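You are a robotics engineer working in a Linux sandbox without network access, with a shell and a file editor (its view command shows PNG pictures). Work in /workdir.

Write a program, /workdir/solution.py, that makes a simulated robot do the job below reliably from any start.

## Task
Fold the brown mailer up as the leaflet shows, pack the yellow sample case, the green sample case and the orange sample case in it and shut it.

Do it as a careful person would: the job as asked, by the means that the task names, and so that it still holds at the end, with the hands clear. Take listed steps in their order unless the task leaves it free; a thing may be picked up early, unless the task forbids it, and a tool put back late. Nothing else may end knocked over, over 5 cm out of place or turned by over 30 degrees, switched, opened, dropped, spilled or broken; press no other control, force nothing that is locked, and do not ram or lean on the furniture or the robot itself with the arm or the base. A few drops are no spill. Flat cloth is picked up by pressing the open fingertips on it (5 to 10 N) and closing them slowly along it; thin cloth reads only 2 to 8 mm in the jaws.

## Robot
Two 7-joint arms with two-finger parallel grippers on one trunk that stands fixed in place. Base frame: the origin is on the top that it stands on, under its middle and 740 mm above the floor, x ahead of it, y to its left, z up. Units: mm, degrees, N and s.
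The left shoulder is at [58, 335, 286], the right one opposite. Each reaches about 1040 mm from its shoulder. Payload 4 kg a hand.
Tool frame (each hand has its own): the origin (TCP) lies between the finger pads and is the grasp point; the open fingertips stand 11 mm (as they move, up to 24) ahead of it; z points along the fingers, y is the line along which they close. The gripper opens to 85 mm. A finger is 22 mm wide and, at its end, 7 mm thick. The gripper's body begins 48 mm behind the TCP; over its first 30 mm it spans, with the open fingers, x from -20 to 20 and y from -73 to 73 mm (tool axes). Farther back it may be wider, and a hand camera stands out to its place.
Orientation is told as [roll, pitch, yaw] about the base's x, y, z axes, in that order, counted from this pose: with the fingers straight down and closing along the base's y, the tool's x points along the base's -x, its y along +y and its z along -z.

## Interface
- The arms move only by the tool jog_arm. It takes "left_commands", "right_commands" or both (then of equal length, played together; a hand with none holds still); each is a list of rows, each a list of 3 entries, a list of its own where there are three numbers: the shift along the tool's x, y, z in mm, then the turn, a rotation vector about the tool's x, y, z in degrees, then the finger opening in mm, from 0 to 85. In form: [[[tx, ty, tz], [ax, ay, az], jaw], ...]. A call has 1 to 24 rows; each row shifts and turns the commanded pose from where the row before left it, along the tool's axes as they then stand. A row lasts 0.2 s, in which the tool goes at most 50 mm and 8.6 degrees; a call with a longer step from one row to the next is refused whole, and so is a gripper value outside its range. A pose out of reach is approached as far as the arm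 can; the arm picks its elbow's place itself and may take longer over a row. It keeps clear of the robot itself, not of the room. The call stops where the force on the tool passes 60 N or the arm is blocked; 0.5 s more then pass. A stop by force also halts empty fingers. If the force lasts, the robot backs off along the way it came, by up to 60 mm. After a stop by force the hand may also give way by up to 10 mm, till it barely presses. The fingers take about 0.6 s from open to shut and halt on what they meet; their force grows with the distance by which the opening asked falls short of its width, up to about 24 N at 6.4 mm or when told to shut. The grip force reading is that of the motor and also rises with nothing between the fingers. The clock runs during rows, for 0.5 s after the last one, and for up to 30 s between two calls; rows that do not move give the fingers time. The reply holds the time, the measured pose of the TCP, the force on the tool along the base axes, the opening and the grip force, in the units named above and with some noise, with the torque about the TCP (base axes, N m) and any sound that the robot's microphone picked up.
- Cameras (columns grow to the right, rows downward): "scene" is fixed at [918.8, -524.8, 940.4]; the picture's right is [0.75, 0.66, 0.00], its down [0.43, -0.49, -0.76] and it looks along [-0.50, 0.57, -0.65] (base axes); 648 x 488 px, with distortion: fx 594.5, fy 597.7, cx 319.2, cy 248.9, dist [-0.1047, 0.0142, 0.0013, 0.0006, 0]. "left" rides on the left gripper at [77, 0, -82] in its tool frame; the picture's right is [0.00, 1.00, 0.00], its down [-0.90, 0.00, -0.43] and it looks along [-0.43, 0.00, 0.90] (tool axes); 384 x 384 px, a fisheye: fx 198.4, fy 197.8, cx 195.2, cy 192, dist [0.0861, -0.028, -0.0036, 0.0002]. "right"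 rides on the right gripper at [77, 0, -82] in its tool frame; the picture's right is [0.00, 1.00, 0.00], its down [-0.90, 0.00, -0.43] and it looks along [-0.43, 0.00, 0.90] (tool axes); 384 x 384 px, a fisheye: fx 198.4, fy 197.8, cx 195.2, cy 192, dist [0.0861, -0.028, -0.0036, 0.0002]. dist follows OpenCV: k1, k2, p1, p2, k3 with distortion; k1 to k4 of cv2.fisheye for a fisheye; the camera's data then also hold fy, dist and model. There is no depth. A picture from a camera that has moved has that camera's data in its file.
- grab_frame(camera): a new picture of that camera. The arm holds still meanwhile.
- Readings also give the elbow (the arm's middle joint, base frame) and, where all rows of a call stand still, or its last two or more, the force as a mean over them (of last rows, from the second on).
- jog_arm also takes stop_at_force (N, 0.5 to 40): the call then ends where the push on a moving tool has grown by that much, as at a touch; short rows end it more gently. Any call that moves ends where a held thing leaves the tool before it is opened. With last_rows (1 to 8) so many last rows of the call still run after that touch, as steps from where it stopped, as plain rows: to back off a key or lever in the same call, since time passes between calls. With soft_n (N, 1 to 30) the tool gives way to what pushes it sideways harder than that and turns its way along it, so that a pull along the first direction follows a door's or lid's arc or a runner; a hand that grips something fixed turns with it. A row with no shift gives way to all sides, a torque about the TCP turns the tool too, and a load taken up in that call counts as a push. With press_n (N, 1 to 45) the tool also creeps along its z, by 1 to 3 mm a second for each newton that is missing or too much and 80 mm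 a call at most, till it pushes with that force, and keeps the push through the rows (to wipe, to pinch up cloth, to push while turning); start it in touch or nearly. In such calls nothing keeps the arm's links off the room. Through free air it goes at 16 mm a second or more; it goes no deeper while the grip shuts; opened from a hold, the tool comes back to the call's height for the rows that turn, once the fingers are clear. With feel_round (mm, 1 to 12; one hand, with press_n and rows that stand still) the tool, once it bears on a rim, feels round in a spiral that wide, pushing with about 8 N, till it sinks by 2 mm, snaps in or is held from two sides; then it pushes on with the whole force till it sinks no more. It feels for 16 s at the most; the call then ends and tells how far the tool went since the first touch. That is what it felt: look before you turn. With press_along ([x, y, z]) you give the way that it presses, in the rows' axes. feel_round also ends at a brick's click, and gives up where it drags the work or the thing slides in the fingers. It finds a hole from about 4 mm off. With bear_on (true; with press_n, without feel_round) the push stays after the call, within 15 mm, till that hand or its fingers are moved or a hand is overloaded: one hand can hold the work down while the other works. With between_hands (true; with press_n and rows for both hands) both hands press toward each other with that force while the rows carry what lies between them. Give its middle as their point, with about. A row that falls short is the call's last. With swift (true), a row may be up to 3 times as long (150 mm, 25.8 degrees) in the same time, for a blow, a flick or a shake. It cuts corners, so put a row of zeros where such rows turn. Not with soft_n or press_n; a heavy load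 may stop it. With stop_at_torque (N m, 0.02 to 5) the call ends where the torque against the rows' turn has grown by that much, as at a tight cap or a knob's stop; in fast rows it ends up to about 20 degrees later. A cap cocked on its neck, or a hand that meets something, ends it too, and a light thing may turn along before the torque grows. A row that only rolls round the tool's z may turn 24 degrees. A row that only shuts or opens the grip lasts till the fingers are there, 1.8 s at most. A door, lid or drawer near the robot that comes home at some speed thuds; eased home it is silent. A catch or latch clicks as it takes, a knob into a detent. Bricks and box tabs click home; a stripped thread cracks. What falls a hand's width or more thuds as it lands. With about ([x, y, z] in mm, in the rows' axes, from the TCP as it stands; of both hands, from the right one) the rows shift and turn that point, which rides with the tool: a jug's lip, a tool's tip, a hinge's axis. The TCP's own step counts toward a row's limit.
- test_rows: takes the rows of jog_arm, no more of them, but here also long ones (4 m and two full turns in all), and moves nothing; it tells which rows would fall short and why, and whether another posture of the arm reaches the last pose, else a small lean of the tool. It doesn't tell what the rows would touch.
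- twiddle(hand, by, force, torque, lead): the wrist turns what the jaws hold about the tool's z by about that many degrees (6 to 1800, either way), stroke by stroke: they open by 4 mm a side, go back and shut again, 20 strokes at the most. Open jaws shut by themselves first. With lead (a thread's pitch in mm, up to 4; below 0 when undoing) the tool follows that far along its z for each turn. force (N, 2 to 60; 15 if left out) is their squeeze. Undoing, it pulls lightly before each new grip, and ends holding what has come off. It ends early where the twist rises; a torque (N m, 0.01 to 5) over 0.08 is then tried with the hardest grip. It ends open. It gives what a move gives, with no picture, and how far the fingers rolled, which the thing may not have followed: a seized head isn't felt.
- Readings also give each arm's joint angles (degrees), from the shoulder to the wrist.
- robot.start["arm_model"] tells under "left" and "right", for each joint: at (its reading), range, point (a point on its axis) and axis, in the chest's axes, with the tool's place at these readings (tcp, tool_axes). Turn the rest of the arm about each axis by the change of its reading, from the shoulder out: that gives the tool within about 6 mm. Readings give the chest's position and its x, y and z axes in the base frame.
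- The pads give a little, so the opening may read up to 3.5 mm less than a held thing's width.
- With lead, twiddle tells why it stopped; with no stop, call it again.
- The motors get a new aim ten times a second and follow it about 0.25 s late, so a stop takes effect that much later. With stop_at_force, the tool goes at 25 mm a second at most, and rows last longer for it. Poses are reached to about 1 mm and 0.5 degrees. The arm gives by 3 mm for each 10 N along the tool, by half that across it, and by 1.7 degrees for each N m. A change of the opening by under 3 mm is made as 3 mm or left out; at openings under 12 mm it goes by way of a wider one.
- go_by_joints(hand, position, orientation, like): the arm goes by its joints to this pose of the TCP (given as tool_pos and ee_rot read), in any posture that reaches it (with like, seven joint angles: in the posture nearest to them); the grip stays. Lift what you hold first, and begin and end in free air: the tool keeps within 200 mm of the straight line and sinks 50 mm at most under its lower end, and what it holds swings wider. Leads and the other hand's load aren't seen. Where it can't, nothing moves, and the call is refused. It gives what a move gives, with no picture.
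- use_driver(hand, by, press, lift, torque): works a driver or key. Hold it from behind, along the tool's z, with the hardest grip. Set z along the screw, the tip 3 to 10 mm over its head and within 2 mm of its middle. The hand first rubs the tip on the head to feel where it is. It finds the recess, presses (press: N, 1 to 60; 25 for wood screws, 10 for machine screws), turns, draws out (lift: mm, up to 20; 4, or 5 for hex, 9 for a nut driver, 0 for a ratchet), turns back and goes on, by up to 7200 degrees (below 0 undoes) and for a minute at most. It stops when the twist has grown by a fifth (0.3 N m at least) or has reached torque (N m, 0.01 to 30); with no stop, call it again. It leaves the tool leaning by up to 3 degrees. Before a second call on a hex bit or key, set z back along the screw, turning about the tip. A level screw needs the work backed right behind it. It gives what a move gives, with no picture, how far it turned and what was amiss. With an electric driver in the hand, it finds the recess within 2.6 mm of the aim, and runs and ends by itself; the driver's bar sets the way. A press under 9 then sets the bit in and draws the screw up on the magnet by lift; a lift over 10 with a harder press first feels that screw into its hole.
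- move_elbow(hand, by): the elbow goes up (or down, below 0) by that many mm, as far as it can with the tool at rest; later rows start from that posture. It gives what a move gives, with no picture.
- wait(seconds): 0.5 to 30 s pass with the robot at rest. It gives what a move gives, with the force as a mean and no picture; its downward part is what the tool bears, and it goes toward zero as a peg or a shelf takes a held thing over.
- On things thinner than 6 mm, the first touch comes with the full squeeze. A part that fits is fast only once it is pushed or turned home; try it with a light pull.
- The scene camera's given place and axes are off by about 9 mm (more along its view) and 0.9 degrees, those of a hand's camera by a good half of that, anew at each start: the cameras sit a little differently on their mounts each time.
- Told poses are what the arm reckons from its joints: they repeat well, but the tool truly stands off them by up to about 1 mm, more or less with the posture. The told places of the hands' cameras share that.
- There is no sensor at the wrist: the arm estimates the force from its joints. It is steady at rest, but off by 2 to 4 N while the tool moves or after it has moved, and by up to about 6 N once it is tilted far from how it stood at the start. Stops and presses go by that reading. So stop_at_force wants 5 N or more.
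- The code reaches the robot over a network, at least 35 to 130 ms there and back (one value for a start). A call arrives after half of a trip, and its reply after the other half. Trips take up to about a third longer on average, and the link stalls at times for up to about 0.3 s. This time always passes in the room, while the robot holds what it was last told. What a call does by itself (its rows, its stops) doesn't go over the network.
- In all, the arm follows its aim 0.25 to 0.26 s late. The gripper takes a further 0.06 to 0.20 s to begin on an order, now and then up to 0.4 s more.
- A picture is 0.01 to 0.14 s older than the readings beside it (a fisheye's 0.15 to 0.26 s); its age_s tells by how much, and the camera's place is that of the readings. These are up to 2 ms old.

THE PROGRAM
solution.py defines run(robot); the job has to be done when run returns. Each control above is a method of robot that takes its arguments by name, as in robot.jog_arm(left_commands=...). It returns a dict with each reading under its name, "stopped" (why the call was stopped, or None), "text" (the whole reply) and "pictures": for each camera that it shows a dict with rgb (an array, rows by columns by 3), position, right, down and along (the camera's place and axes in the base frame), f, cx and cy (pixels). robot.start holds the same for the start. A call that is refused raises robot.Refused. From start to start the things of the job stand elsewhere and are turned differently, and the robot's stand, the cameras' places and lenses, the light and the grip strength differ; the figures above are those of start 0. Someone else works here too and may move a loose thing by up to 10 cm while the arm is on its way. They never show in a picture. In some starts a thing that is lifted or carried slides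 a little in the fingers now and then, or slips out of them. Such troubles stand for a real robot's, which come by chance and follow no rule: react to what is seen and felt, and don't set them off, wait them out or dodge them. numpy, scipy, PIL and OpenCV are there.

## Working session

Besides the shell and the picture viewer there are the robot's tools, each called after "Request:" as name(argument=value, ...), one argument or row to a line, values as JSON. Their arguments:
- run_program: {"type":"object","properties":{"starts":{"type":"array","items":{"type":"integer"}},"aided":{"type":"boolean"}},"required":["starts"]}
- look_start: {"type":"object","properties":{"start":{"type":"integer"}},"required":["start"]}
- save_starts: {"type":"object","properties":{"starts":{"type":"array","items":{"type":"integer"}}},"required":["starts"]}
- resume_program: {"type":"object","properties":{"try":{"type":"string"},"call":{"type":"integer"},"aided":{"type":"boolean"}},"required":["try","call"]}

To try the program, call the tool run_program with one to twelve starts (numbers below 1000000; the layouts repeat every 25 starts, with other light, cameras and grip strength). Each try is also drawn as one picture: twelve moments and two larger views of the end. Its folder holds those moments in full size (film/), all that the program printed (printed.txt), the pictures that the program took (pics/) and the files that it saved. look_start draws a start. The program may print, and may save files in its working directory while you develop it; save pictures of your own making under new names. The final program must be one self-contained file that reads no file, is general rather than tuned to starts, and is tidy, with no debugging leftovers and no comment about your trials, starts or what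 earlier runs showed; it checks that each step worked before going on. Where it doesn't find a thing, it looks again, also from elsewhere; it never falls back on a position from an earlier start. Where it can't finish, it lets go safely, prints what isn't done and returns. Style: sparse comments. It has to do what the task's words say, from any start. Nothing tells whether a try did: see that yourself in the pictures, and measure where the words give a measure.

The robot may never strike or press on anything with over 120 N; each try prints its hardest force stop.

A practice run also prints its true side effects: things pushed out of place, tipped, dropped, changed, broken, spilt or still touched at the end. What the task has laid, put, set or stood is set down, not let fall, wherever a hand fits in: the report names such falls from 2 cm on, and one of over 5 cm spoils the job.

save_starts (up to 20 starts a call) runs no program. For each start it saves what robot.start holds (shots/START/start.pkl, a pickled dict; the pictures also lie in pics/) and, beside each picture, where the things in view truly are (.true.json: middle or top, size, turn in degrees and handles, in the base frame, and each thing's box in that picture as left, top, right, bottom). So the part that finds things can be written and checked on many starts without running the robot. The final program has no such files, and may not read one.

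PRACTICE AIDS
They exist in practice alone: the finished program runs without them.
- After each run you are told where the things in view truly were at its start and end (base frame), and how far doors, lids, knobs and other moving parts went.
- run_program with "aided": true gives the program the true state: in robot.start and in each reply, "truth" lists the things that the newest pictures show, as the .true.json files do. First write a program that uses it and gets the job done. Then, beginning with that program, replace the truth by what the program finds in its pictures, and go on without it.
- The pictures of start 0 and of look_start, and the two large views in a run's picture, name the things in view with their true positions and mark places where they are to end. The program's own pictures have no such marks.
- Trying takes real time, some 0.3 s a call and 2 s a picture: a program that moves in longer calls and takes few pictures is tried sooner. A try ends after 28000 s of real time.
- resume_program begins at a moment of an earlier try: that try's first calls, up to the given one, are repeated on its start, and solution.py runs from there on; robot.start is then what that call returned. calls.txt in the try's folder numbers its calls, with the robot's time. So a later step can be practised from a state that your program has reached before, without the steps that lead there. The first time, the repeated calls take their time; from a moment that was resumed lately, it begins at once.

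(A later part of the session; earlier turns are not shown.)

```bash
cd /workdir; ls; wc -l src/*.py tools/*.py; cat src/1_base.py
```

```text
__pycache__
pics
runs
shots
solution.py
src
start0
tools
view
   214 src/1_base.py
   317 src/2_vision.py
   118 src/3_folds.py
   664 src/4_job.py
    12 tools/build.py
    19 tools/cam.py
   190 tools/dev.py
    87 tools/devhook.py
    36 tools/dry.py
    66 tools/geo.py
    27 tools/layouts.py
    34 tools/lib0.py
   106 tools/lib1.py
   104 tools/lib2.py
    12 tools/mont.py
    22 tools/off.py
   304 tools/old_solution.py
    28 tools/plan.py
    11 tools/sheet.py
  2371 total
"""Folds the mailer, packs the three sample cases in it and shuts it.

A frame is [x, y, turn] on the table; in the mailer's, f points to its front and r to the left.
A pose is [f, r, z, yaw, lean_f, lean_r, jaw] of the fingertips; NaN keeps a value as it is.
"""
import math
from contextlib import suppress
from functools import partial
from itertools import product

import cv2
import numpy as np
from scipy.optimize import least_squares
from scipy.spatial.transform import Rotation

LEFT, RIGHT = 1, -1
HANDS = {LEFT: "left", RIGHT: "right"}
BASE = np.zeros(3)
DOWN = np.diag([-1.0, 1.0, -1.0])
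SHOULDERS = {hand: np.array([58.0, 335.0 * hand, 286.0]) for hand in HANDS}


class Failed(Exception):
    pass


# ---------------------------------------------------------------- geometry

def sind(a):
    return math.sin(math.radians(a))


def cosd(a):
    return math.cos(math.radians(a))


def atand(y, x):
    return math.degrees(math.atan2(y, x))


def wrap(a):
    return (a + 180) % 360 - 180


def rot2(a):
    return np.array([[cosd(a), -sind(a)], [sind(a), cosd(a)]])


def rot3(vector):
    return cv2.Rodrigues(np.radians(np.array(vector, float)))[0]


def place(frame, points):
    out = np.array(points, float)
    out[..., :2] = out[..., :2] @ rot2(frame[2]).T + frame[:2]
    return out


def inverse(frame):
    return np.array([*-rot2(-frame[2]) @ frame[:2], -frame[2]])


def at(f=None, r=None, z=None, yaw=None, lean=(None, None), jaw=None):
    return np.array([f, r, z, yaw, *lean, jaw], float)


def in_base(frame, pose):
    return at(*place(frame, pose[:3]), pose[3] + frame[2], rot2(frame[2]) @ pose[4:6], pose[6])


def axes(pose):
    return rot3([-pose[5], pose[4], 0]) @ rot3([0, 0, pose[3]]) @ DOWN


def tip_length(jaw):
    return math.sqrt(57.5 ** 2 - (jaw / 2 - 5.7) ** 2) - 33.2


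def tcp(pose):
    return pose[:3] - axes(pose)[:, 2] * tip_length(pose[6])


def pose_from(tip, tool, like):
    up = -tool[:, 2]
    level = max(math.hypot(*up[:2]), 1e-9)
    lean = up[:2] / level * atand(level, up[2])
    upright = rot3([lean[1], -lean[0], 0]) @ tool @ DOWN
    return at(*tip, like[3] + wrap(atand(upright[1, 0], upright[0, 0]) - like[3]), lean, like[6])


def wrist(hand, pose):
    """From the shoulder to the wrist."""
    return tcp(pose) - axes(pose)[:, 2] * 309.5 - SHOULDERS[hand]


def in_reach(hand, pose):
    """Whether elbow and wrist keep off their stops, with the elbow up."""
    arm = wrist(hand, pose)
    length = np.linalg.norm(arm)
    if not 262 < length < 715:
        return False
    dip = math.degrees(math.acos((314 ** 2 + length ** 2 - 421 ** 2) / (2 * 314 * length)))
    forearm = rot3(np.array([-arm[1], arm[0], 0]) * dip / math.hypot(*arm[:2])) @ arm / length
    return forearm @ axes(pose)[:, 2] > cosd(110)


def gripper_parts(pose):
    """Points that fill the fingers, the knuckles, the body, the camera and the wrist."""
    gap, wide = pose[6] / 2, 63 + pose[6] * 0.15
    boxes = [(-11, 11, s * gap, s * (gap + 12), 0, 38) for s in (1, -1)]
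    boxes += [(-17, 17, s * max(gap - 12, 0), s * min(gap + 40, wide), 40, 70) for s in (1, -1)]
    boxes += [(-22, 22, -wide, wide, 70, 100), (-57, 45, -42, 42, 110, 150),
              (45, 100, -22, 22, 108, 142), (-42, 42, -42, 42, 150, 380)]
    tool, parts = axes(pose) * [1, 1, -1], []
    for box in boxes:
        spans = [np.linspace(a, b, 2 + int(abs(b - a) / 24)) for a, b in zip(box[::2], box[1::2])]
        parts.append(np.stack(np.meshgrid(*spans), -1).reshape(-1, 3) @ tool.T + pose[:3])
    return parts


# ---------------------------------------------------------------- motion

class Arms:
    def __init__(self, robot):
        self.robot, self.reply = robot, robot.start
        self.frame, self.heard = BASE, ""
        self.aim = {hand: at(0, 0, 0, 0, (0, 0), min(85, self.gap(hand))) for hand in HANDS}
        self.aim = {hand: self.measured(hand) for hand in HANDS}

    def call(self, control, **arguments):
        self.reply = getattr(self.robot, control)(**arguments)
        self.heard += str(self.reply.get("heard") or "")
        return self.reply

    def gap(self, hand):
        return self.reply[HANDS[hand] + "_finger_gap"]

    def measured(self, hand):
        name, aim = HANDS[hand], self.aim[hand]
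        tool = Rotation.from_euler("xyz", self.reply[name + "_ee_rot"], degrees=True).as_matrix() @ DOWN
        return pose_from(self.reply[name + "_tool_pos"] + tool[:, 2] * tip_length(aim[6]), tool, aim)

    def now(self, hand):
        return in_base(inverse(self.frame), self.aim[hand])

    @staticmethod
    def rows(poses):
        return [[(axes(a).T @ (tcp(b) - tcp(a))).tolist(),
                 Rotation.from_matrix(axes(a).T @ axes(b)).as_rotvec(degrees=True).tolist(), float(b[6])]
                for a, b in zip(poses, poses[1:])]

    def path(self, ways, step, turn):
        here = {hand: self.now(hand) for hand in ways}
        path = []
        for i in range(max(map(len, ways.values()))):
            shift = {hand: np.nan_to_num(way[i] - here[hand]) if i < len(way) else np.zeros(7)
                     for hand, way in ways.items()}
            count = max(max(np.linalg.norm(d[:3]) / step, np.linalg.norm(d[3:6]) / turn) for d in shift.values())
            count = max(1, math.ceil(count - 1e-6))
            path += [{hand: here[hand] + shift[hand] * k / count for hand in ways} for k in range(1, count + 1)]
            here = {hand: here[hand] + shift[hand] for hand in ways}
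        return path

    def move(self, ways, step=40, turn=8, dwell=0, touch=None):
        """Moves the hands through their lists of poses; False if a touch cut that short."""
        path = self.path(ways, step, turn)
        path += path[-1:] * dwell
        options = {"stop_at_force": touch} if touch else {}
        setbacks = 0
        while path:
            part = [{hand: in_base(self.frame, poses[hand]) for hand in ways} for poses in path[:24]]
            rows = {HANDS[hand] + "_commands": self.rows([self.aim[hand]] + [p[hand] for p in part]) for hand in ways}
            stopped = self.call("jog_arm", **rows, **options)["stopped"]
            self.aim.update(part[-1])
            reached = {hand: self.measured(hand) for hand in ways}
            misses = [max(np.linalg.norm((reached[hand] - p[hand])[:6]) for hand in ways) for p in part]
            if not stopped and "out of reach" not in self.reply["text"] and misses[-1] < 25:
                path = path[24:]
                continue
            # The robot now counts its rows from where it stands.
            done = int(np.argmin(misses))
            self.aim.update({hand: np.r_[reached[hand][:6], part[done][hand][6]] for hand in ways})
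            if stopped and "held thing" not in stopped:
                if touch:
                    return False
                raise Failed(stopped)
            setbacks += 1
            if setbacks > 8 or misses[done] > 45:
                raise Failed("an arm fell short of its aim")
            rest = [poses for poses in path[done:] if stopped or poses is not path[done]]
            path = self.path({hand: [poses[hand] for poses in rest] for hand in ways}, step, turn)
        return True

    def go(self, hand, *way, **options):
        return self.move({hand: way}, **options)

    def can_go(self, hand, *way):
        poses = [self.aim[hand]] + [in_base(self.frame, pose) for pose in way]
        reply = self.robot.test_rows(**{HANDS[hand] + "_commands": self.rows(poses)})
        return "every row is in reach" in reply["text"]

    def swing(self, hand, pose):
        """Goes by the joints, into the plain posture with the elbow up."""
        pose = in_base(self.frame, pose)
        x, y, _ = wrist(hand, pose)
        first = -hand * atand(y, x)
        self.call("go_by_joints", hand=HANDS[hand], position=tcp(pose).tolist(),
                  orientation=Rotation.from_matrix(axes(pose) @ DOWN).as_euler("xyz", degrees=True).tolist(),
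                  like=[first, 20, 0, 90, 0, 70, 180 - first - hand * pose[3]])
        self.aim[hand] = pose
        if self.reply["stopped"]:
            self.aim[hand] = self.measured(hand)
            raise Failed(self.reply["stopped"])
```

```bash
cd /workdir; cat src/3_folds.py
```

```text
# ---------------------------------------------------------------- finger paths, by a crease's angle

def arc(pose, start, end, every=8):
    return [pose(a) for a in np.linspace(start, end, max(2, int(abs(end - start) / every) + 1))]


def against(point, normal, yaw, lean):
    """The shut fingers against the face of a panel that passes through the point."""
    normal = np.array(normal, float)
    x, y, z = normal @ axes(at(0, 0, 0, yaw, lean, 0))
    depth = max(11 * abs(x) + thick * abs(y) + up * z for thick, up in ((6.5, 0), (10, 14), (13, 26)))
    return at(*(point + normal * (depth + 1.5)), yaw, lean, 0)


def under(crease, length, angle, lean, overlap, half):
    """Distance and height of a leaning fingertip that carries the free edge of a panel."""
    slope = max(angle, 90 - lean)
    return (crease + length * cosd(angle) + 1.5 * sind(angle) - overlap * cosd(slope) + half * cosd(lean),
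            1.5 + length * sind(angle) - 1.5 * cosd(angle) - overlap * sind(slope) - half * sind(lean))


def pressing(f, r, yaw, lean, jaw, depth):
    x, y, _ = np.abs(axes(at(0, 0, 0, yaw, lean, jaw))[2])
    return at(f, r, 3 + 11 * x + (jaw / 2 + 5) * y - depth, yaw, lean, jaw)


def raised(pose, by):
    return pose + [0, 0, by, 0, 0, 0, 0]


def under_floor(a):
    f, z = under(-54, 171.8, a, 45, 15, 11)
    return at(f, 35, z)


def under_front(a):
    lean = np.interp(a, [45, 100], [45, 28])
    f, z = under(54, 63.8, a, lean, 14, 11)
    return at(f, 35, z, lean=(lean, 0))


def behind_wing(a):
    lean = np.interp(a, [100, 120], [10, 0])
    f, z = under(54, 159, a, lean, 28, 7)
    return at(-f, np.interp(a, [122, 140], [-110, -75]), z, lean=(-lean, 0))


def behind_back(a, up=48):
    return against((-54 - up * cosd(a), -72, 1.5 + up * sind(a)), (-sind(a), 0, -cosd(a)), 90, (0, 0))


def on_front(hand, a, jaw):
    return at(54 + 40 * cosd(a), hand * 35, 1.5 + 38.5 * sind(a), hand * 270, (90 - a, hand * 30), jaw)


def on_back_ear(s, a):
    lean = np.interp(a, [0, 60, 120], [21, 22, 18]), s * np.interp(a, [20, 60, 140], [46, 42, 5])
    z, back = np.interp(a, [60, 150], [32, 38]), np.interp(a, [0, 160], [84, 72])
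    return against((-54 - z * cosd(back) + 31 * sind(a), s * (95 + 31 * cosd(a)), z), (-cosd(a), s * sind(a), 0),
                   s * np.interp(a, [50, 120], [270, 180]), lean)


def on_front_ear(s, a):
    return against((54 - 30 * sind(a), s * (95 + 30 * cosd(a)), 40), (cosd(a), s * sind(a), 0), s * 180, (5, s * 10))


def tilting(s, a):
    """The hold on the front wall that tips the mailer so that side s comes off the table."""
    r, z = rot2(a) @ [63, 40]
    return at(54, s * (r - 98), z, lean=(0, -s * (30 + a)))


def under_side(s, a):
    r, z = under(98, 131, a, 45, 14, 6.5)
    return at(0, s * r, z, s * 180, (10, s * 45), 0)


def over_side(s, a):
    """One finger rolls the inner wall in while the other keeps the outer wall up."""
    top = min(a * 0.8, 97)
    lean = np.interp(a, [0, 45, 90, 140], [45, 18, 12, 0])
    normal, across = np.array([cosd(a), sind(a)]), np.array([cosd(lean), -sind(lean)])
    pad = np.array([98 - 6.5 * sind(top), 65 + 6.5 * cosd(top)]) + 1.5 * normal
    pad += np.interp(a, [20, 70, 115, 160], [48, 34, 34, 58]) * np.array([-normal[1], normal[0]])
    pad += across * 6.5 * np.clip(0.5 + 2 * normal @ across, 0, 1)
    jaw = min(np.interp(a, [15, 50], [0, 60]), (np.interp(a, [90, 130], [109, 100]) - pad[0]) / across[0])
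    r, z = pad + across * jaw / 2
    return at(0, s * r, z, s * 180, (10, s * lean), jaw)


def on_wing(s, a):
    lean = np.interp(a, [0, 60, 150], [16, 22, 26]), s * np.interp(a, [20, 70, 120, 160], [54, 44, 30, 10])
    point = -54 + 38 * sind(a) + np.interp(a, [0, 90, 170], [4, 0, -4]), s * (87 + 38 * cosd(a)), 106
    return against(point, (-cosd(a), s * sind(a), 0), s * np.interp(a, [60, 140], [270, 180]), lean)


def on_flap(a, jaw=0):
    upright, crease, turn = at(-54, 61, 211, 90, (0, 75), jaw), np.array([-54, 0, 169.5]), rot3([0, a, 0])
    return pose_from(turn @ (upright[:3] - crease) + crease, turn @ axes(upright), upright)


def on_lid(a):
    """The rear finger leads the lid down; the front one bends the flap in behind the front wall."""
    crease = np.array([-54 + np.interp(a, [25, 50, 64, 80], [0, -5, -5, 0]), 64.5])
    lid = np.array([sind(a), cosd(a)])
    lean = np.interp(a, [15, 50, 64, 84], [0, 22, 32, 0])
    across = np.array([cosd(lean), -sind(lean)])
    jaw = np.interp(a, [64, 70], [39, 60])
    if a <= 64:
        slope = np.interp(a, [-2, 5, 25, 40, 50, 58, 64], [46, 73, 107, 145, 169, 175, 177])
        flap = np.array([sind(slope), cosd(slope)])
        pad = crease + 105 * lid + np.interp(a, [0, 40], [32, 35]) * flap + 1.5 * np.array([-flap[1], flap[0]])
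        f, z = pad - across * jaw / 2
    else:
        f, z = crease + np.interp(a, [64, 90], [75, 80]) * lid + 1.5 * np.array([-lid[1], lid[0]]) + across * jaw / 2
    return at(f, 0, z, 270, (lean, 0), jaw)
```

```bash
cd /workdir; sed -n 1,420p src/4_job.py
```

```text
# ---------------------------------------------------------------- the job

def pair(name, angle):
    return {(name, s): angle for s in HANDS}


def side_angles(s):
    return {("outer", s): 90, ("top", s): 82, ("inner", s): 97}


def case_pose(hand, frame, grasp, z=0, slack=16):
    """The hand over a case that lies in this frame; it leans toward a quarter of the case."""
    quarter, lean, yaw = grasp
    jaw = min(85, (76 if quarter % 180 else 46) + slack)
    pose = in_base(frame + [0, 0, quarter], at(3 - 0.3 * lean, 0, z + 4 + 11 * sind(lean), yaw, (lean, 0), jaw))
    outward = atand(*wrist(hand, pose)[1::-1])
    pose[3] = hand * 180 + outward + wrap(pose[3] - 180 - outward)
    return pose


def fits_mailer(grasp):
    return grasp[0] % 180 == 0 and grasp[1] <= 30 and grasp[2] == 180


GRASPS = sorted(((quarter, lean, yaw) for quarter in (0, 180, 90, 270) for lean in range(10, 46, 5) for yaw in (180, 0)),
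                key=lambda g: g[1] + 25 * (not fits_mailer(g)) + 5 * (g[0] % 180 > 0) + 20 * (g[2] == 0))


class Job:
    def __init__(self, robot):
        self.robot, self.arms = robot, Arms(robot)
        self.mounts = {hand: np.zeros(6) for hand in HANDS}
        self.mailer = Body(mailer_panels(), 3, [1, 2])
        self.cases = {}
        self.holder = self.work = self.bare = self.clutter = None

    # ------------------------------------------------------------ looking

    def view(self, hand):
        name = HANDS[hand]
        picture = self.arms.call("grab_frame", camera=name)["pictures"][name]
        return View(picture, self.mounts[hand], self.arms.aim[hand], self.arms.aim[-hand])

    def views_from(self, ways):
        self.arms.move(ways, dwell=2)
        return [self.view(hand) for hand in ways]

    def look_round(self, attempt=0):
        self.arms.frame = BASE
        views = []
        for x, y, yaw in ((320, 170, 180), (190, 200, 270)):
            views += self.views_from({hand: [at(x, 85 + hand * (y + 60 * attempt), 260, hand * yaw, (0, 0), 0)]
                                      for hand in HANDS})
        return views

    def look_down(self, f, z):
        """Both hands look at the flat blank, from farther ahead where that is too near a shoulder."""
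        frame = self.arms.frame = self.mailer.frame
        ways = {}
        for hand in HANDS:
            poses = [at(f + 15 * k, hand * 120, z + 5 * k, hand * 180, (10, 0), 0) for k in range(12)]
            pose = next((pose for pose in poses if in_reach(hand, in_base(frame, pose))), poses[-1])
            ways[hand] = [at(z=max(pose[2], self.arms.now(hand)[2])), pose]
        return self.views_from(ways)

    def inspect(self, expected=None, limits=None, hands=HANDS):
        """Finds the mailer and its loose panels again; tells whether the named creases are within limits."""
        arms, mailer = self.arms, self.mailer
        angles = {**mailer.angles, **(expected or {})}
        locked = angles.get(("outer", RIGHT), 0) > 45
        hinges = [] if locked else ["front", "back"]
        hinges += [name for name in ("lid", "flap") if angles.get("back", 0) > 45]
        hinges += [name for name in limits or {} if name not in hinges]
        start = mailer.frame
        for attempt in range(3):
            arms.frame = start
            views = self.views_from({hand: [at(40, hand * 200, 200, lean=(5, hand * 20)),
                                            at(-50 + 30 * attempt, hand * 200, 230 + 20 * attempt,
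                                               hand * 180, (0, hand * 20), 0)]
                                     for hand in hands if hand != self.holder})
            mailer.frame, mailer.angles = start, dict(angles)
            overlay(mailer, views, hinges)
            if fit(mailer, views, hinges) > 0.6:
                arms.frame = mailer.frame
                return all(low <= mailer.angles[name] <= high for name, (low, high) in (limits or {}).items())
        mailer.frame, mailer.angles = start, angles
        raise Failed("the mailer does not look as it should")

    def look_in(self, hand):
        """Where the cases lie in the mailer, as f and r."""
        box = self.arms.frame = self.mailer.frame
        view, = self.views_from({hand: [at(z=110), at(0, 0, 130, hand * 180, (12, 0), 0)]})
        found = {colour: find_band(colour, view, box, 20) for colour in CASES}
        return {colour: spot for colour, spot in found.items() if spot is not None}

    def search_case(self, colour, views=None):
        for attempt in range(3):
            views = views or self.look_round(attempt)
            frame = find_case(colour, views, Grid(-100, 480, -460, 600, 4))
            if frame is not None:
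                self.cases[colour] = frame
                return
            views = None
        raise Failed(f"the {colour} case is not to be seen")

    def survey(self):
        arms, mailer = self.arms, self.mailer
        arms.move({hand: [at(430, 90 + hand * 240, 300, jaw=0)] for hand in HANDS})
        for hand in HANDS:
            arms.swing(hand, at(400, 90 + hand * 220, 280, hand * 180, (0, 0), 0))
        for attempt in range(3):
            views = self.look_round(attempt)
            if not find_blank(mailer, views):
                continue
            if abs(mailer.frame[2]) > 60:
                raise Failed("the blank's front does not face a table edge that the arms can work at")
            if fit(mailer, views + self.look_down(40, 150), mounts=list(self.mounts.values())) < 0.65:
                continue
            edge = find_table_edge(views, mailer.frame)
            if edge is not None:
                break
        else:
            raise Failed("the blank or the table's edge is not to be seen")
        self.work = np.array([*place(edge, [-72, place(inverse(edge), [330, 90])[1]]), edge[2]])
        for colour in CASES:
            self.search_case(colour, views)
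        odd = TABLE.mosaic(views, lambda tint: np.hypot(tint[..., 0], tint[..., 1]) > 0.16, 0) > 0.3
        known = mailer.cover(TABLE.project, TABLE.shape)
        for frame in self.cases.values():
            known |= self.footprint(frame)
        inland = -place(inverse(edge), TABLE.xy)[..., 0]
        odd &= (inland > 0) & ~(cv2.dilate(known, np.ones((9, 9), np.uint8)) > 0)
        self.clutter = cv2.morphologyEx(odd.astype(np.uint8), cv2.MORPH_OPEN, np.ones((2, 2), np.uint8)) > 0
        seen = TABLE.mosaic(views, lambda tint: np.ones(tint.shape[:2]), 0) > 0.5
        self.bare = seen & (inland > 0) & ~self.clutter
        return True

    # ------------------------------------------------------------ cases

    @staticmethod
    def footprint(frame):
        return (np.abs(place(inverse(frame), TABLE.xy)) < [40, 25]).all(-1).astype(np.uint8)

    def heights(self, colour):
        """How high all but this case stands on each cell, with some room around it."""
        heights = self.clutter * 42.0
        for other, frame in self.cases.items():
            if other != colour:
                heights[self.footprint(frame) > 0] = 22
        for x, y, radius, top in ((58, 335, 46, 400), (58, -335, 46, 400), (0, 0, 25, 900), (0, 0, 58, 110)):
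            heights = np.maximum(heights, top * (np.linalg.norm(TABLE.xy - [x, y], axis=-1) < radius))
        heights[TABLE.xy[..., 0] < -75] = 900
        points = self.mailer.points()
        points = points[points[:, 2] > 12]
        col, row = np.round(TABLE.project(points)).astype(int).T
        np.maximum.at(heights, (row.clip(0, TABLE.shape[0] - 1), col.clip(0, TABLE.shape[1] - 1)), points[:, 2] + 8)
        return cv2.dilate(heights, cv2.getStructuringElement(cv2.MORPH_ELLIPSE, (5, 5)))

    @staticmethod
    def has_room(heights, pose):
        points = np.vstack(gripper_parts(pose))
        return (points[:, 2] > TABLE.read(heights, points)).all()

    def can_work(self, heights, hand, pose):
        twist = pose[3] - hand * 180 - atand(*wrist(hand, pose)[1::-1])
        return (abs(twist) < 150 and in_reach(hand, pose) and in_reach(hand, raised(pose, 270))
                and self.has_room(heights, pose))

    def can_grasp(self, heights, hand, frame, grasp):
        return self.can_work(heights, hand, case_pose(hand, frame, grasp))

    def approach(self, hand, pose):
        """Brings the hand high over this pose, and the other out of its way; False if it can't go on down."""
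        arms = self.arms
        arms.frame = BASE
        arms.go(-hand, at(z=280), at(380, 90 - hand * 240, 280))
        arms.go(hand, at(z=max(280, arms.now(hand)[2])))
        try:
            arms.swing(hand, raised(pose, 270))
        except self.robot.Refused:
            return False
        return arms.can_go(hand, raised(pose, 100), pose)

    def look_at(self, colour, hand, pose):
        """Finds the case from above this pose; tells whether it lies where it was thought to."""
        x, y, turn = before = self.cases[colour]
        seen = find_case(colour, self.views_from({hand: [raised(pose, 100)]}), Grid(x - 170, x + 170, y - 170, y + 170, 2))
        if seen is None:
            self.lose(hand, colour)
            return False
        self.cases[colour] = np.array([*seen[:2], turn + wrap(2 * (seen[2] - turn)) / 2])
        return np.abs(self.cases[colour] - before).max() < 12

    def pick(self, colour):
        """Lifts the case a little; gives the hand and the grasp."""
        barred = []
        for _ in range(10):
            frame, heights = self.cases[colour], self.heights(colour)
            if self.in_mailer(frame):
                raise Failed(f"the {colour} case fell into the mailer")
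            hand = LEFT if frame[1] > self.work[1] - 20 else RIGHT
            grasp = next((g for g in GRASPS if g not in barred and self.can_grasp(heights, hand, frame, g)), None)
            if grasp is None:
                self.draw_out(colour, hand)
                barred = []
            elif not self.approach(hand, case_pose(hand, frame, grasp)):
                barred.append(grasp)
            elif self.look_at(colour, hand, case_pose(hand, frame, grasp)):
                if self.close_on(hand, self.cases[colour], grasp):
                    return hand, grasp
                self.lose(hand, colour)
        raise Failed(f"the {colour} case could not be picked up")

    def draw_out(self, colour, hand):
        """Draws a case that can't be grasped toward the open table, with a fingertip on its top."""
        arms, start, heights = self.arms, self.cases[colour], self.heights(colour)
        for way, lean, toward in product((20, 0, 45, -20, 70), range(10, 46, 5), (20, 0, 40, -20, 60, -40)):
            shift = np.array([*rot2(-hand * way) @ [70, 0], 0])
            first, last = (in_base([*spot[:2], -hand * toward], raised(pressing(-8, 0, hand * 180, (lean, 0), 0, 3), 14))
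                           for spot in (start, start + shift))
            free = (self.bare & (heights == 0))[self.footprint(start + shift) > 0].all()
            if free and self.can_work(heights, hand, first) and self.can_work(heights, hand, last) and self.approach(hand, first):
                if self.look_at(colour, hand, first):
                    arms.go(hand, raised(first, 12))
                    arms.go(hand, first, step=3, dwell=1)
                    arms.go(hand, last, step=7, dwell=1)
                    arms.go(hand, raised(last, 20), step=10)
                    self.cases[colour] = start + shift
                    self.look_at(colour, hand, last)
                return
        raise Failed(f"there is no room to take the {colour} case")

    def close_on(self, hand, frame, grasp):
        arms = self.arms
        arms.go(hand, case_pose(hand, frame, grasp, 24))
        if not arms.go(hand, case_pose(hand, frame, grasp), step=5, touch=12):
            return False
        arms.go(hand, case_pose(hand, frame, grasp, 0, -10), dwell=3)
        return self.holds(hand, grasp) and self.carry(hand, grasp, case_pose(hand, frame, grasp, 40, -10))

    def holds(self, hand, grasp):
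        return abs(self.arms.gap(hand) - (76 if grasp[0] % 180 else 46)) < 5

    def lose(self, hand, colour):
        self.arms.go(hand, at(jaw=max(self.arms.now(hand)[6], 58)), dwell=2)
        self.arms.go(hand, at(z=280))
        self.straighten(hand)
        self.search_case(colour)

    def straighten(self, hand):
        self.arms.frame = self.work
        self.arms.go(hand, at(z=280, jaw=0))
        self.arms.swing(hand, at(20, hand * 220, 280, hand * 180, (0, 0), 0))

    def in_mailer(self, frame):
        return self.mailer.angles.get("front", 0) > 45 and (np.abs(place(inverse(self.mailer.frame), frame[:2])) < [54, 92]).all()

    def carry(self, hand, grasp, *way):
        self.arms.go(hand, *way, step=25, turn=6)
        return self.holds(hand, grasp)

    def set_down(self, hand, frame, grasp, floor=0):
        arms = self.arms
        arms.go(hand, case_pose(hand, frame, grasp, floor - 0.5, -10), step=5, touch=12)
        if not self.holds(hand, grasp):
            return False
        arms.go(hand, at(jaw=case_pose(hand, frame, grasp, 0, 5)[6]), dwell=2)
        arms.go(hand, raised(arms.now(hand), 30), step=10)
        return True

    def set_aside(self, colour, hand, grasp, zone, for_packing):
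        """Puts the held case on the nearest free spot outside the zone."""
        arms, start, heights = self.arms, self.cases[colour], self.heights(colour)
        room = cv2.distanceTransform((self.bare & (heights == 0) & (zone == 0)).astype(np.uint8), cv2.DIST_L2, 5)
        free = (room * TABLE.cell > 50) & (hand * (TABLE.xy[..., 1] - self.work[1]) > 0)
        here = arms.aim[hand]
        for spot in sorted(TABLE.xy[::3, ::3][free[::3, ::3]], key=lambda p: np.linalg.norm(p - start[:2]) - 0.5 * p[0]):
            for turn in (0, 30, -30, 60, -60, 90, -90):
                frame = np.array([*spot, start[2] + turn])
                over = case_pose(hand, frame, grasp, 40, -10)
                again = [(quarter, lean, 180) for quarter in (0, 180) for lean in (10, 15)] if for_packing else [grasp]
                if (self.can_grasp(heights, hand, frame, grasp)
                        and any(self.can_grasp(heights, hand, frame, other) for other in again)
                        and all(self.has_room(heights, here + (over - here) * t) for t in np.linspace(0, 1, 8))
                        and arms.can_go(hand, over, raised(over, -40))):
                    if self.carry(hand, grasp, over) and self.set_down(hand, frame, grasp):
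                        self.cases[colour] = frame
                        arms.go(hand, at(z=280))
                    else:
                        self.lose(hand, colour)
                    return
        self.set_down(hand, start, grasp)
        raise Failed(f"there is no free spot for the {colour} case")

    def work_zone(self):
        """Where the blank passes on its way to the table's edge, and where the hands will work."""
        start = self.mailer.frame
        f, r = np.moveaxis(place(inverse(self.work), TABLE.xy), -1, 0)
        zone = (np.hypot(f + 54, np.maximum(np.abs(r) - 142, 0)) < 70).astype(np.uint8)
        for t in np.linspace(0, 1, 12):
            self.mailer.frame = start + (self.work - start) * t
            zone |= self.mailer.cover(TABLE.project, TABLE.shape)
        self.mailer.frame = start
        return cv2.dilate(zone, np.ones((5, 5), np.uint8))

    def clear_table(self):
        zone = self.work_zone()
        for _ in range(7):
            colour = next((c for c, frame in self.cases.items() if (self.footprint(frame) & zone).any()), None)
            if colour is None:
                return True
            hand, grasp = self.pick(colour)
            self.set_aside(colour, hand, grasp, zone, False)
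            self.straighten(hand)
        raise Failed("a case stays in the way")

    def pack(self, colour):
        """Lays the case in the middle; the first two are then pushed to the sides."""
        if self.holder:
            self.let_go()
        slot = (LEFT, RIGHT, 0)[list(CASES).index(colour)]
        for _ in range(6):
            if self.in_mailer(self.cases[colour]):
                hand = slot or LEFT
            else:
                hand, grasp = self.pick(colour)
                if not fits_mailer(grasp):
                    zone = cv2.dilate(self.mailer.cover(TABLE.project, TABLE.shape), np.ones((21, 21), np.uint8))
                    self.set_aside(colour, hand, grasp, zone, True)
                    continue
                self.lay_in(colour, hand, grasp, slot)
            done = self.stow(colour, hand, slot)
            self.arms.go(hand, at(z=110), at(30, hand * 200, 180))
            self.straighten(hand)
            if done:
                return True
            self.search_case(colour)
        return False

    def lay_in(self, colour, hand, grasp, slot):
        arms, box = self.arms, self.mailer.frame
        self.inspect(hands=[-hand])
        if (np.abs(self.mailer.frame - box) < [7, 7, 3]).all():
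            self.mailer.frame = box
        arms.frame, box, heights = BASE, self.mailer.frame, self.heights(colour)
        goal = np.array([*place(box, [-6, 16 * slot]), box[2] - grasp[0]])
        here, over = arms.aim[hand], case_pose(hand, goal, grasp, 80, -10)
        beside = in_base(box, in_base(inverse(box), over) + [10, hand * 210, 0, 0, 0, 0, 0])
        rise = next((z for z in (0, 40, 80, 120) if all(
            self.has_room(heights, raised(here + (beside - here) * t, z)) for t in np.linspace(0, 1, 10))), 160)
        if self.carry(hand, grasp, raised(here, rise), raised(beside, rise), beside, over):
            # The case may have slid along the fingers.
            band = find_band(colour, *self.views_from({hand: [over]}), goal, 97)
            if band is not None:
                goal[:2] = place(goal, [-np.clip(band[0], -20, 20), 0])
            if self.carry(hand, grasp, case_pose(hand, goal, grasp, 80, -10), case_pose(hand, goal, grasp, 40, -10)):
                self.set_down(hand, goal, grasp, 3)

    def stow(self, colour, hand, slot):
        """Pushes the case to its side of the mailer; False if it is not in there."""
        arms = self.arms
        for _ in range(3):
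            spot = self.look_in(hand).get(colour)
            if spot is None:
                return False
            f, r = spot
            self.cases[colour] = np.array([*place(arms.frame, spot), arms.frame[2]])
            if r * slot > 52 or not slot:
                return True
            arms.go(hand, at(f, np.clip(r - slot * 37, -40, 40), 90), at(z=35))
            arms.go(hand, at(z=10), step=5, touch=10)
            arms.go(hand, at(r=slot * 23), step=5, dwell=1)
            arms.go(hand, at(r=slot * 18))
        return False

    def close_up(self):
        """Draws the outer cases inward by their tops, so that the lid's wings pass outside them."""
        arms = self.arms
        spots = self.look_in(LEFT)
        for _ in range(3):
            if len(spots) < len(CASES) or max(abs(r) for _, r in spots.values()) < 52:
                break
            pose = partial(pressing, np.mean([f for f, _ in spots.values()]) - 8, 0, 180, (16, 0))
            arms.go(LEFT, raised(pose(85, 0), 80), raised(pose(85, 0), 27))
            arms.go(LEFT, *[raised(pose(jaw, 3), 17) for jaw in np.linspace(85, 57, 8)], step=3, dwell=1)
            spots = self.look_in(LEFT)
        arms.go(LEFT, at(30, 200, 180))
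        self.inspect()
        return len(spots) == len(CASES) and all(f < 9 and abs(r) < 58 for f, r in spots.values())

    # ------------------------------------------------------------ folding

    def press(self, hand, *pose):
        pose = pressing(*pose)
        self.arms.go(hand, at(pose[0], pose[1], 50, pose[3], pose[4:6], pose[6]), raised(pose, 12))
        self.arms.go(hand, pose, step=4, dwell=2)

    def find_flat(self):
        for attempt in range(3):
            views = self.look_down(-30, 150 + 50 * attempt)
            overlay(self.mailer, views, [])
            if fit(self.mailer, views) > 0.6:
                self.arms.frame = self.mailer.frame
                return
        raise Failed("the blank is not to be seen")

    def drag_to_edge(self):
        arms = self.arms
        for _ in range(8):
            self.find_flat()
            start = self.mailer.frame
            error = self.work - start
            way = np.linalg.norm(error[:2])
            if way < 4 and abs(error[2]) < 1.5:
                return True
            end = start + error * min(1.12 + 4 / (way + 1.7 * abs(error[2])), 130 / (way + 1.7 * abs(error[2])))
            for f, lean in ((0, 10), (30, 10), (30, 20), (50, 25), (70, 25), (80, 35)):
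                poses = {hand: pressing(f, hand * 100, hand * 180, (lean, 0), 50, 9) for hand in HANDS}
                if all(in_reach(hand, in_base(start, pose)) for hand, pose in poses.items()):
```

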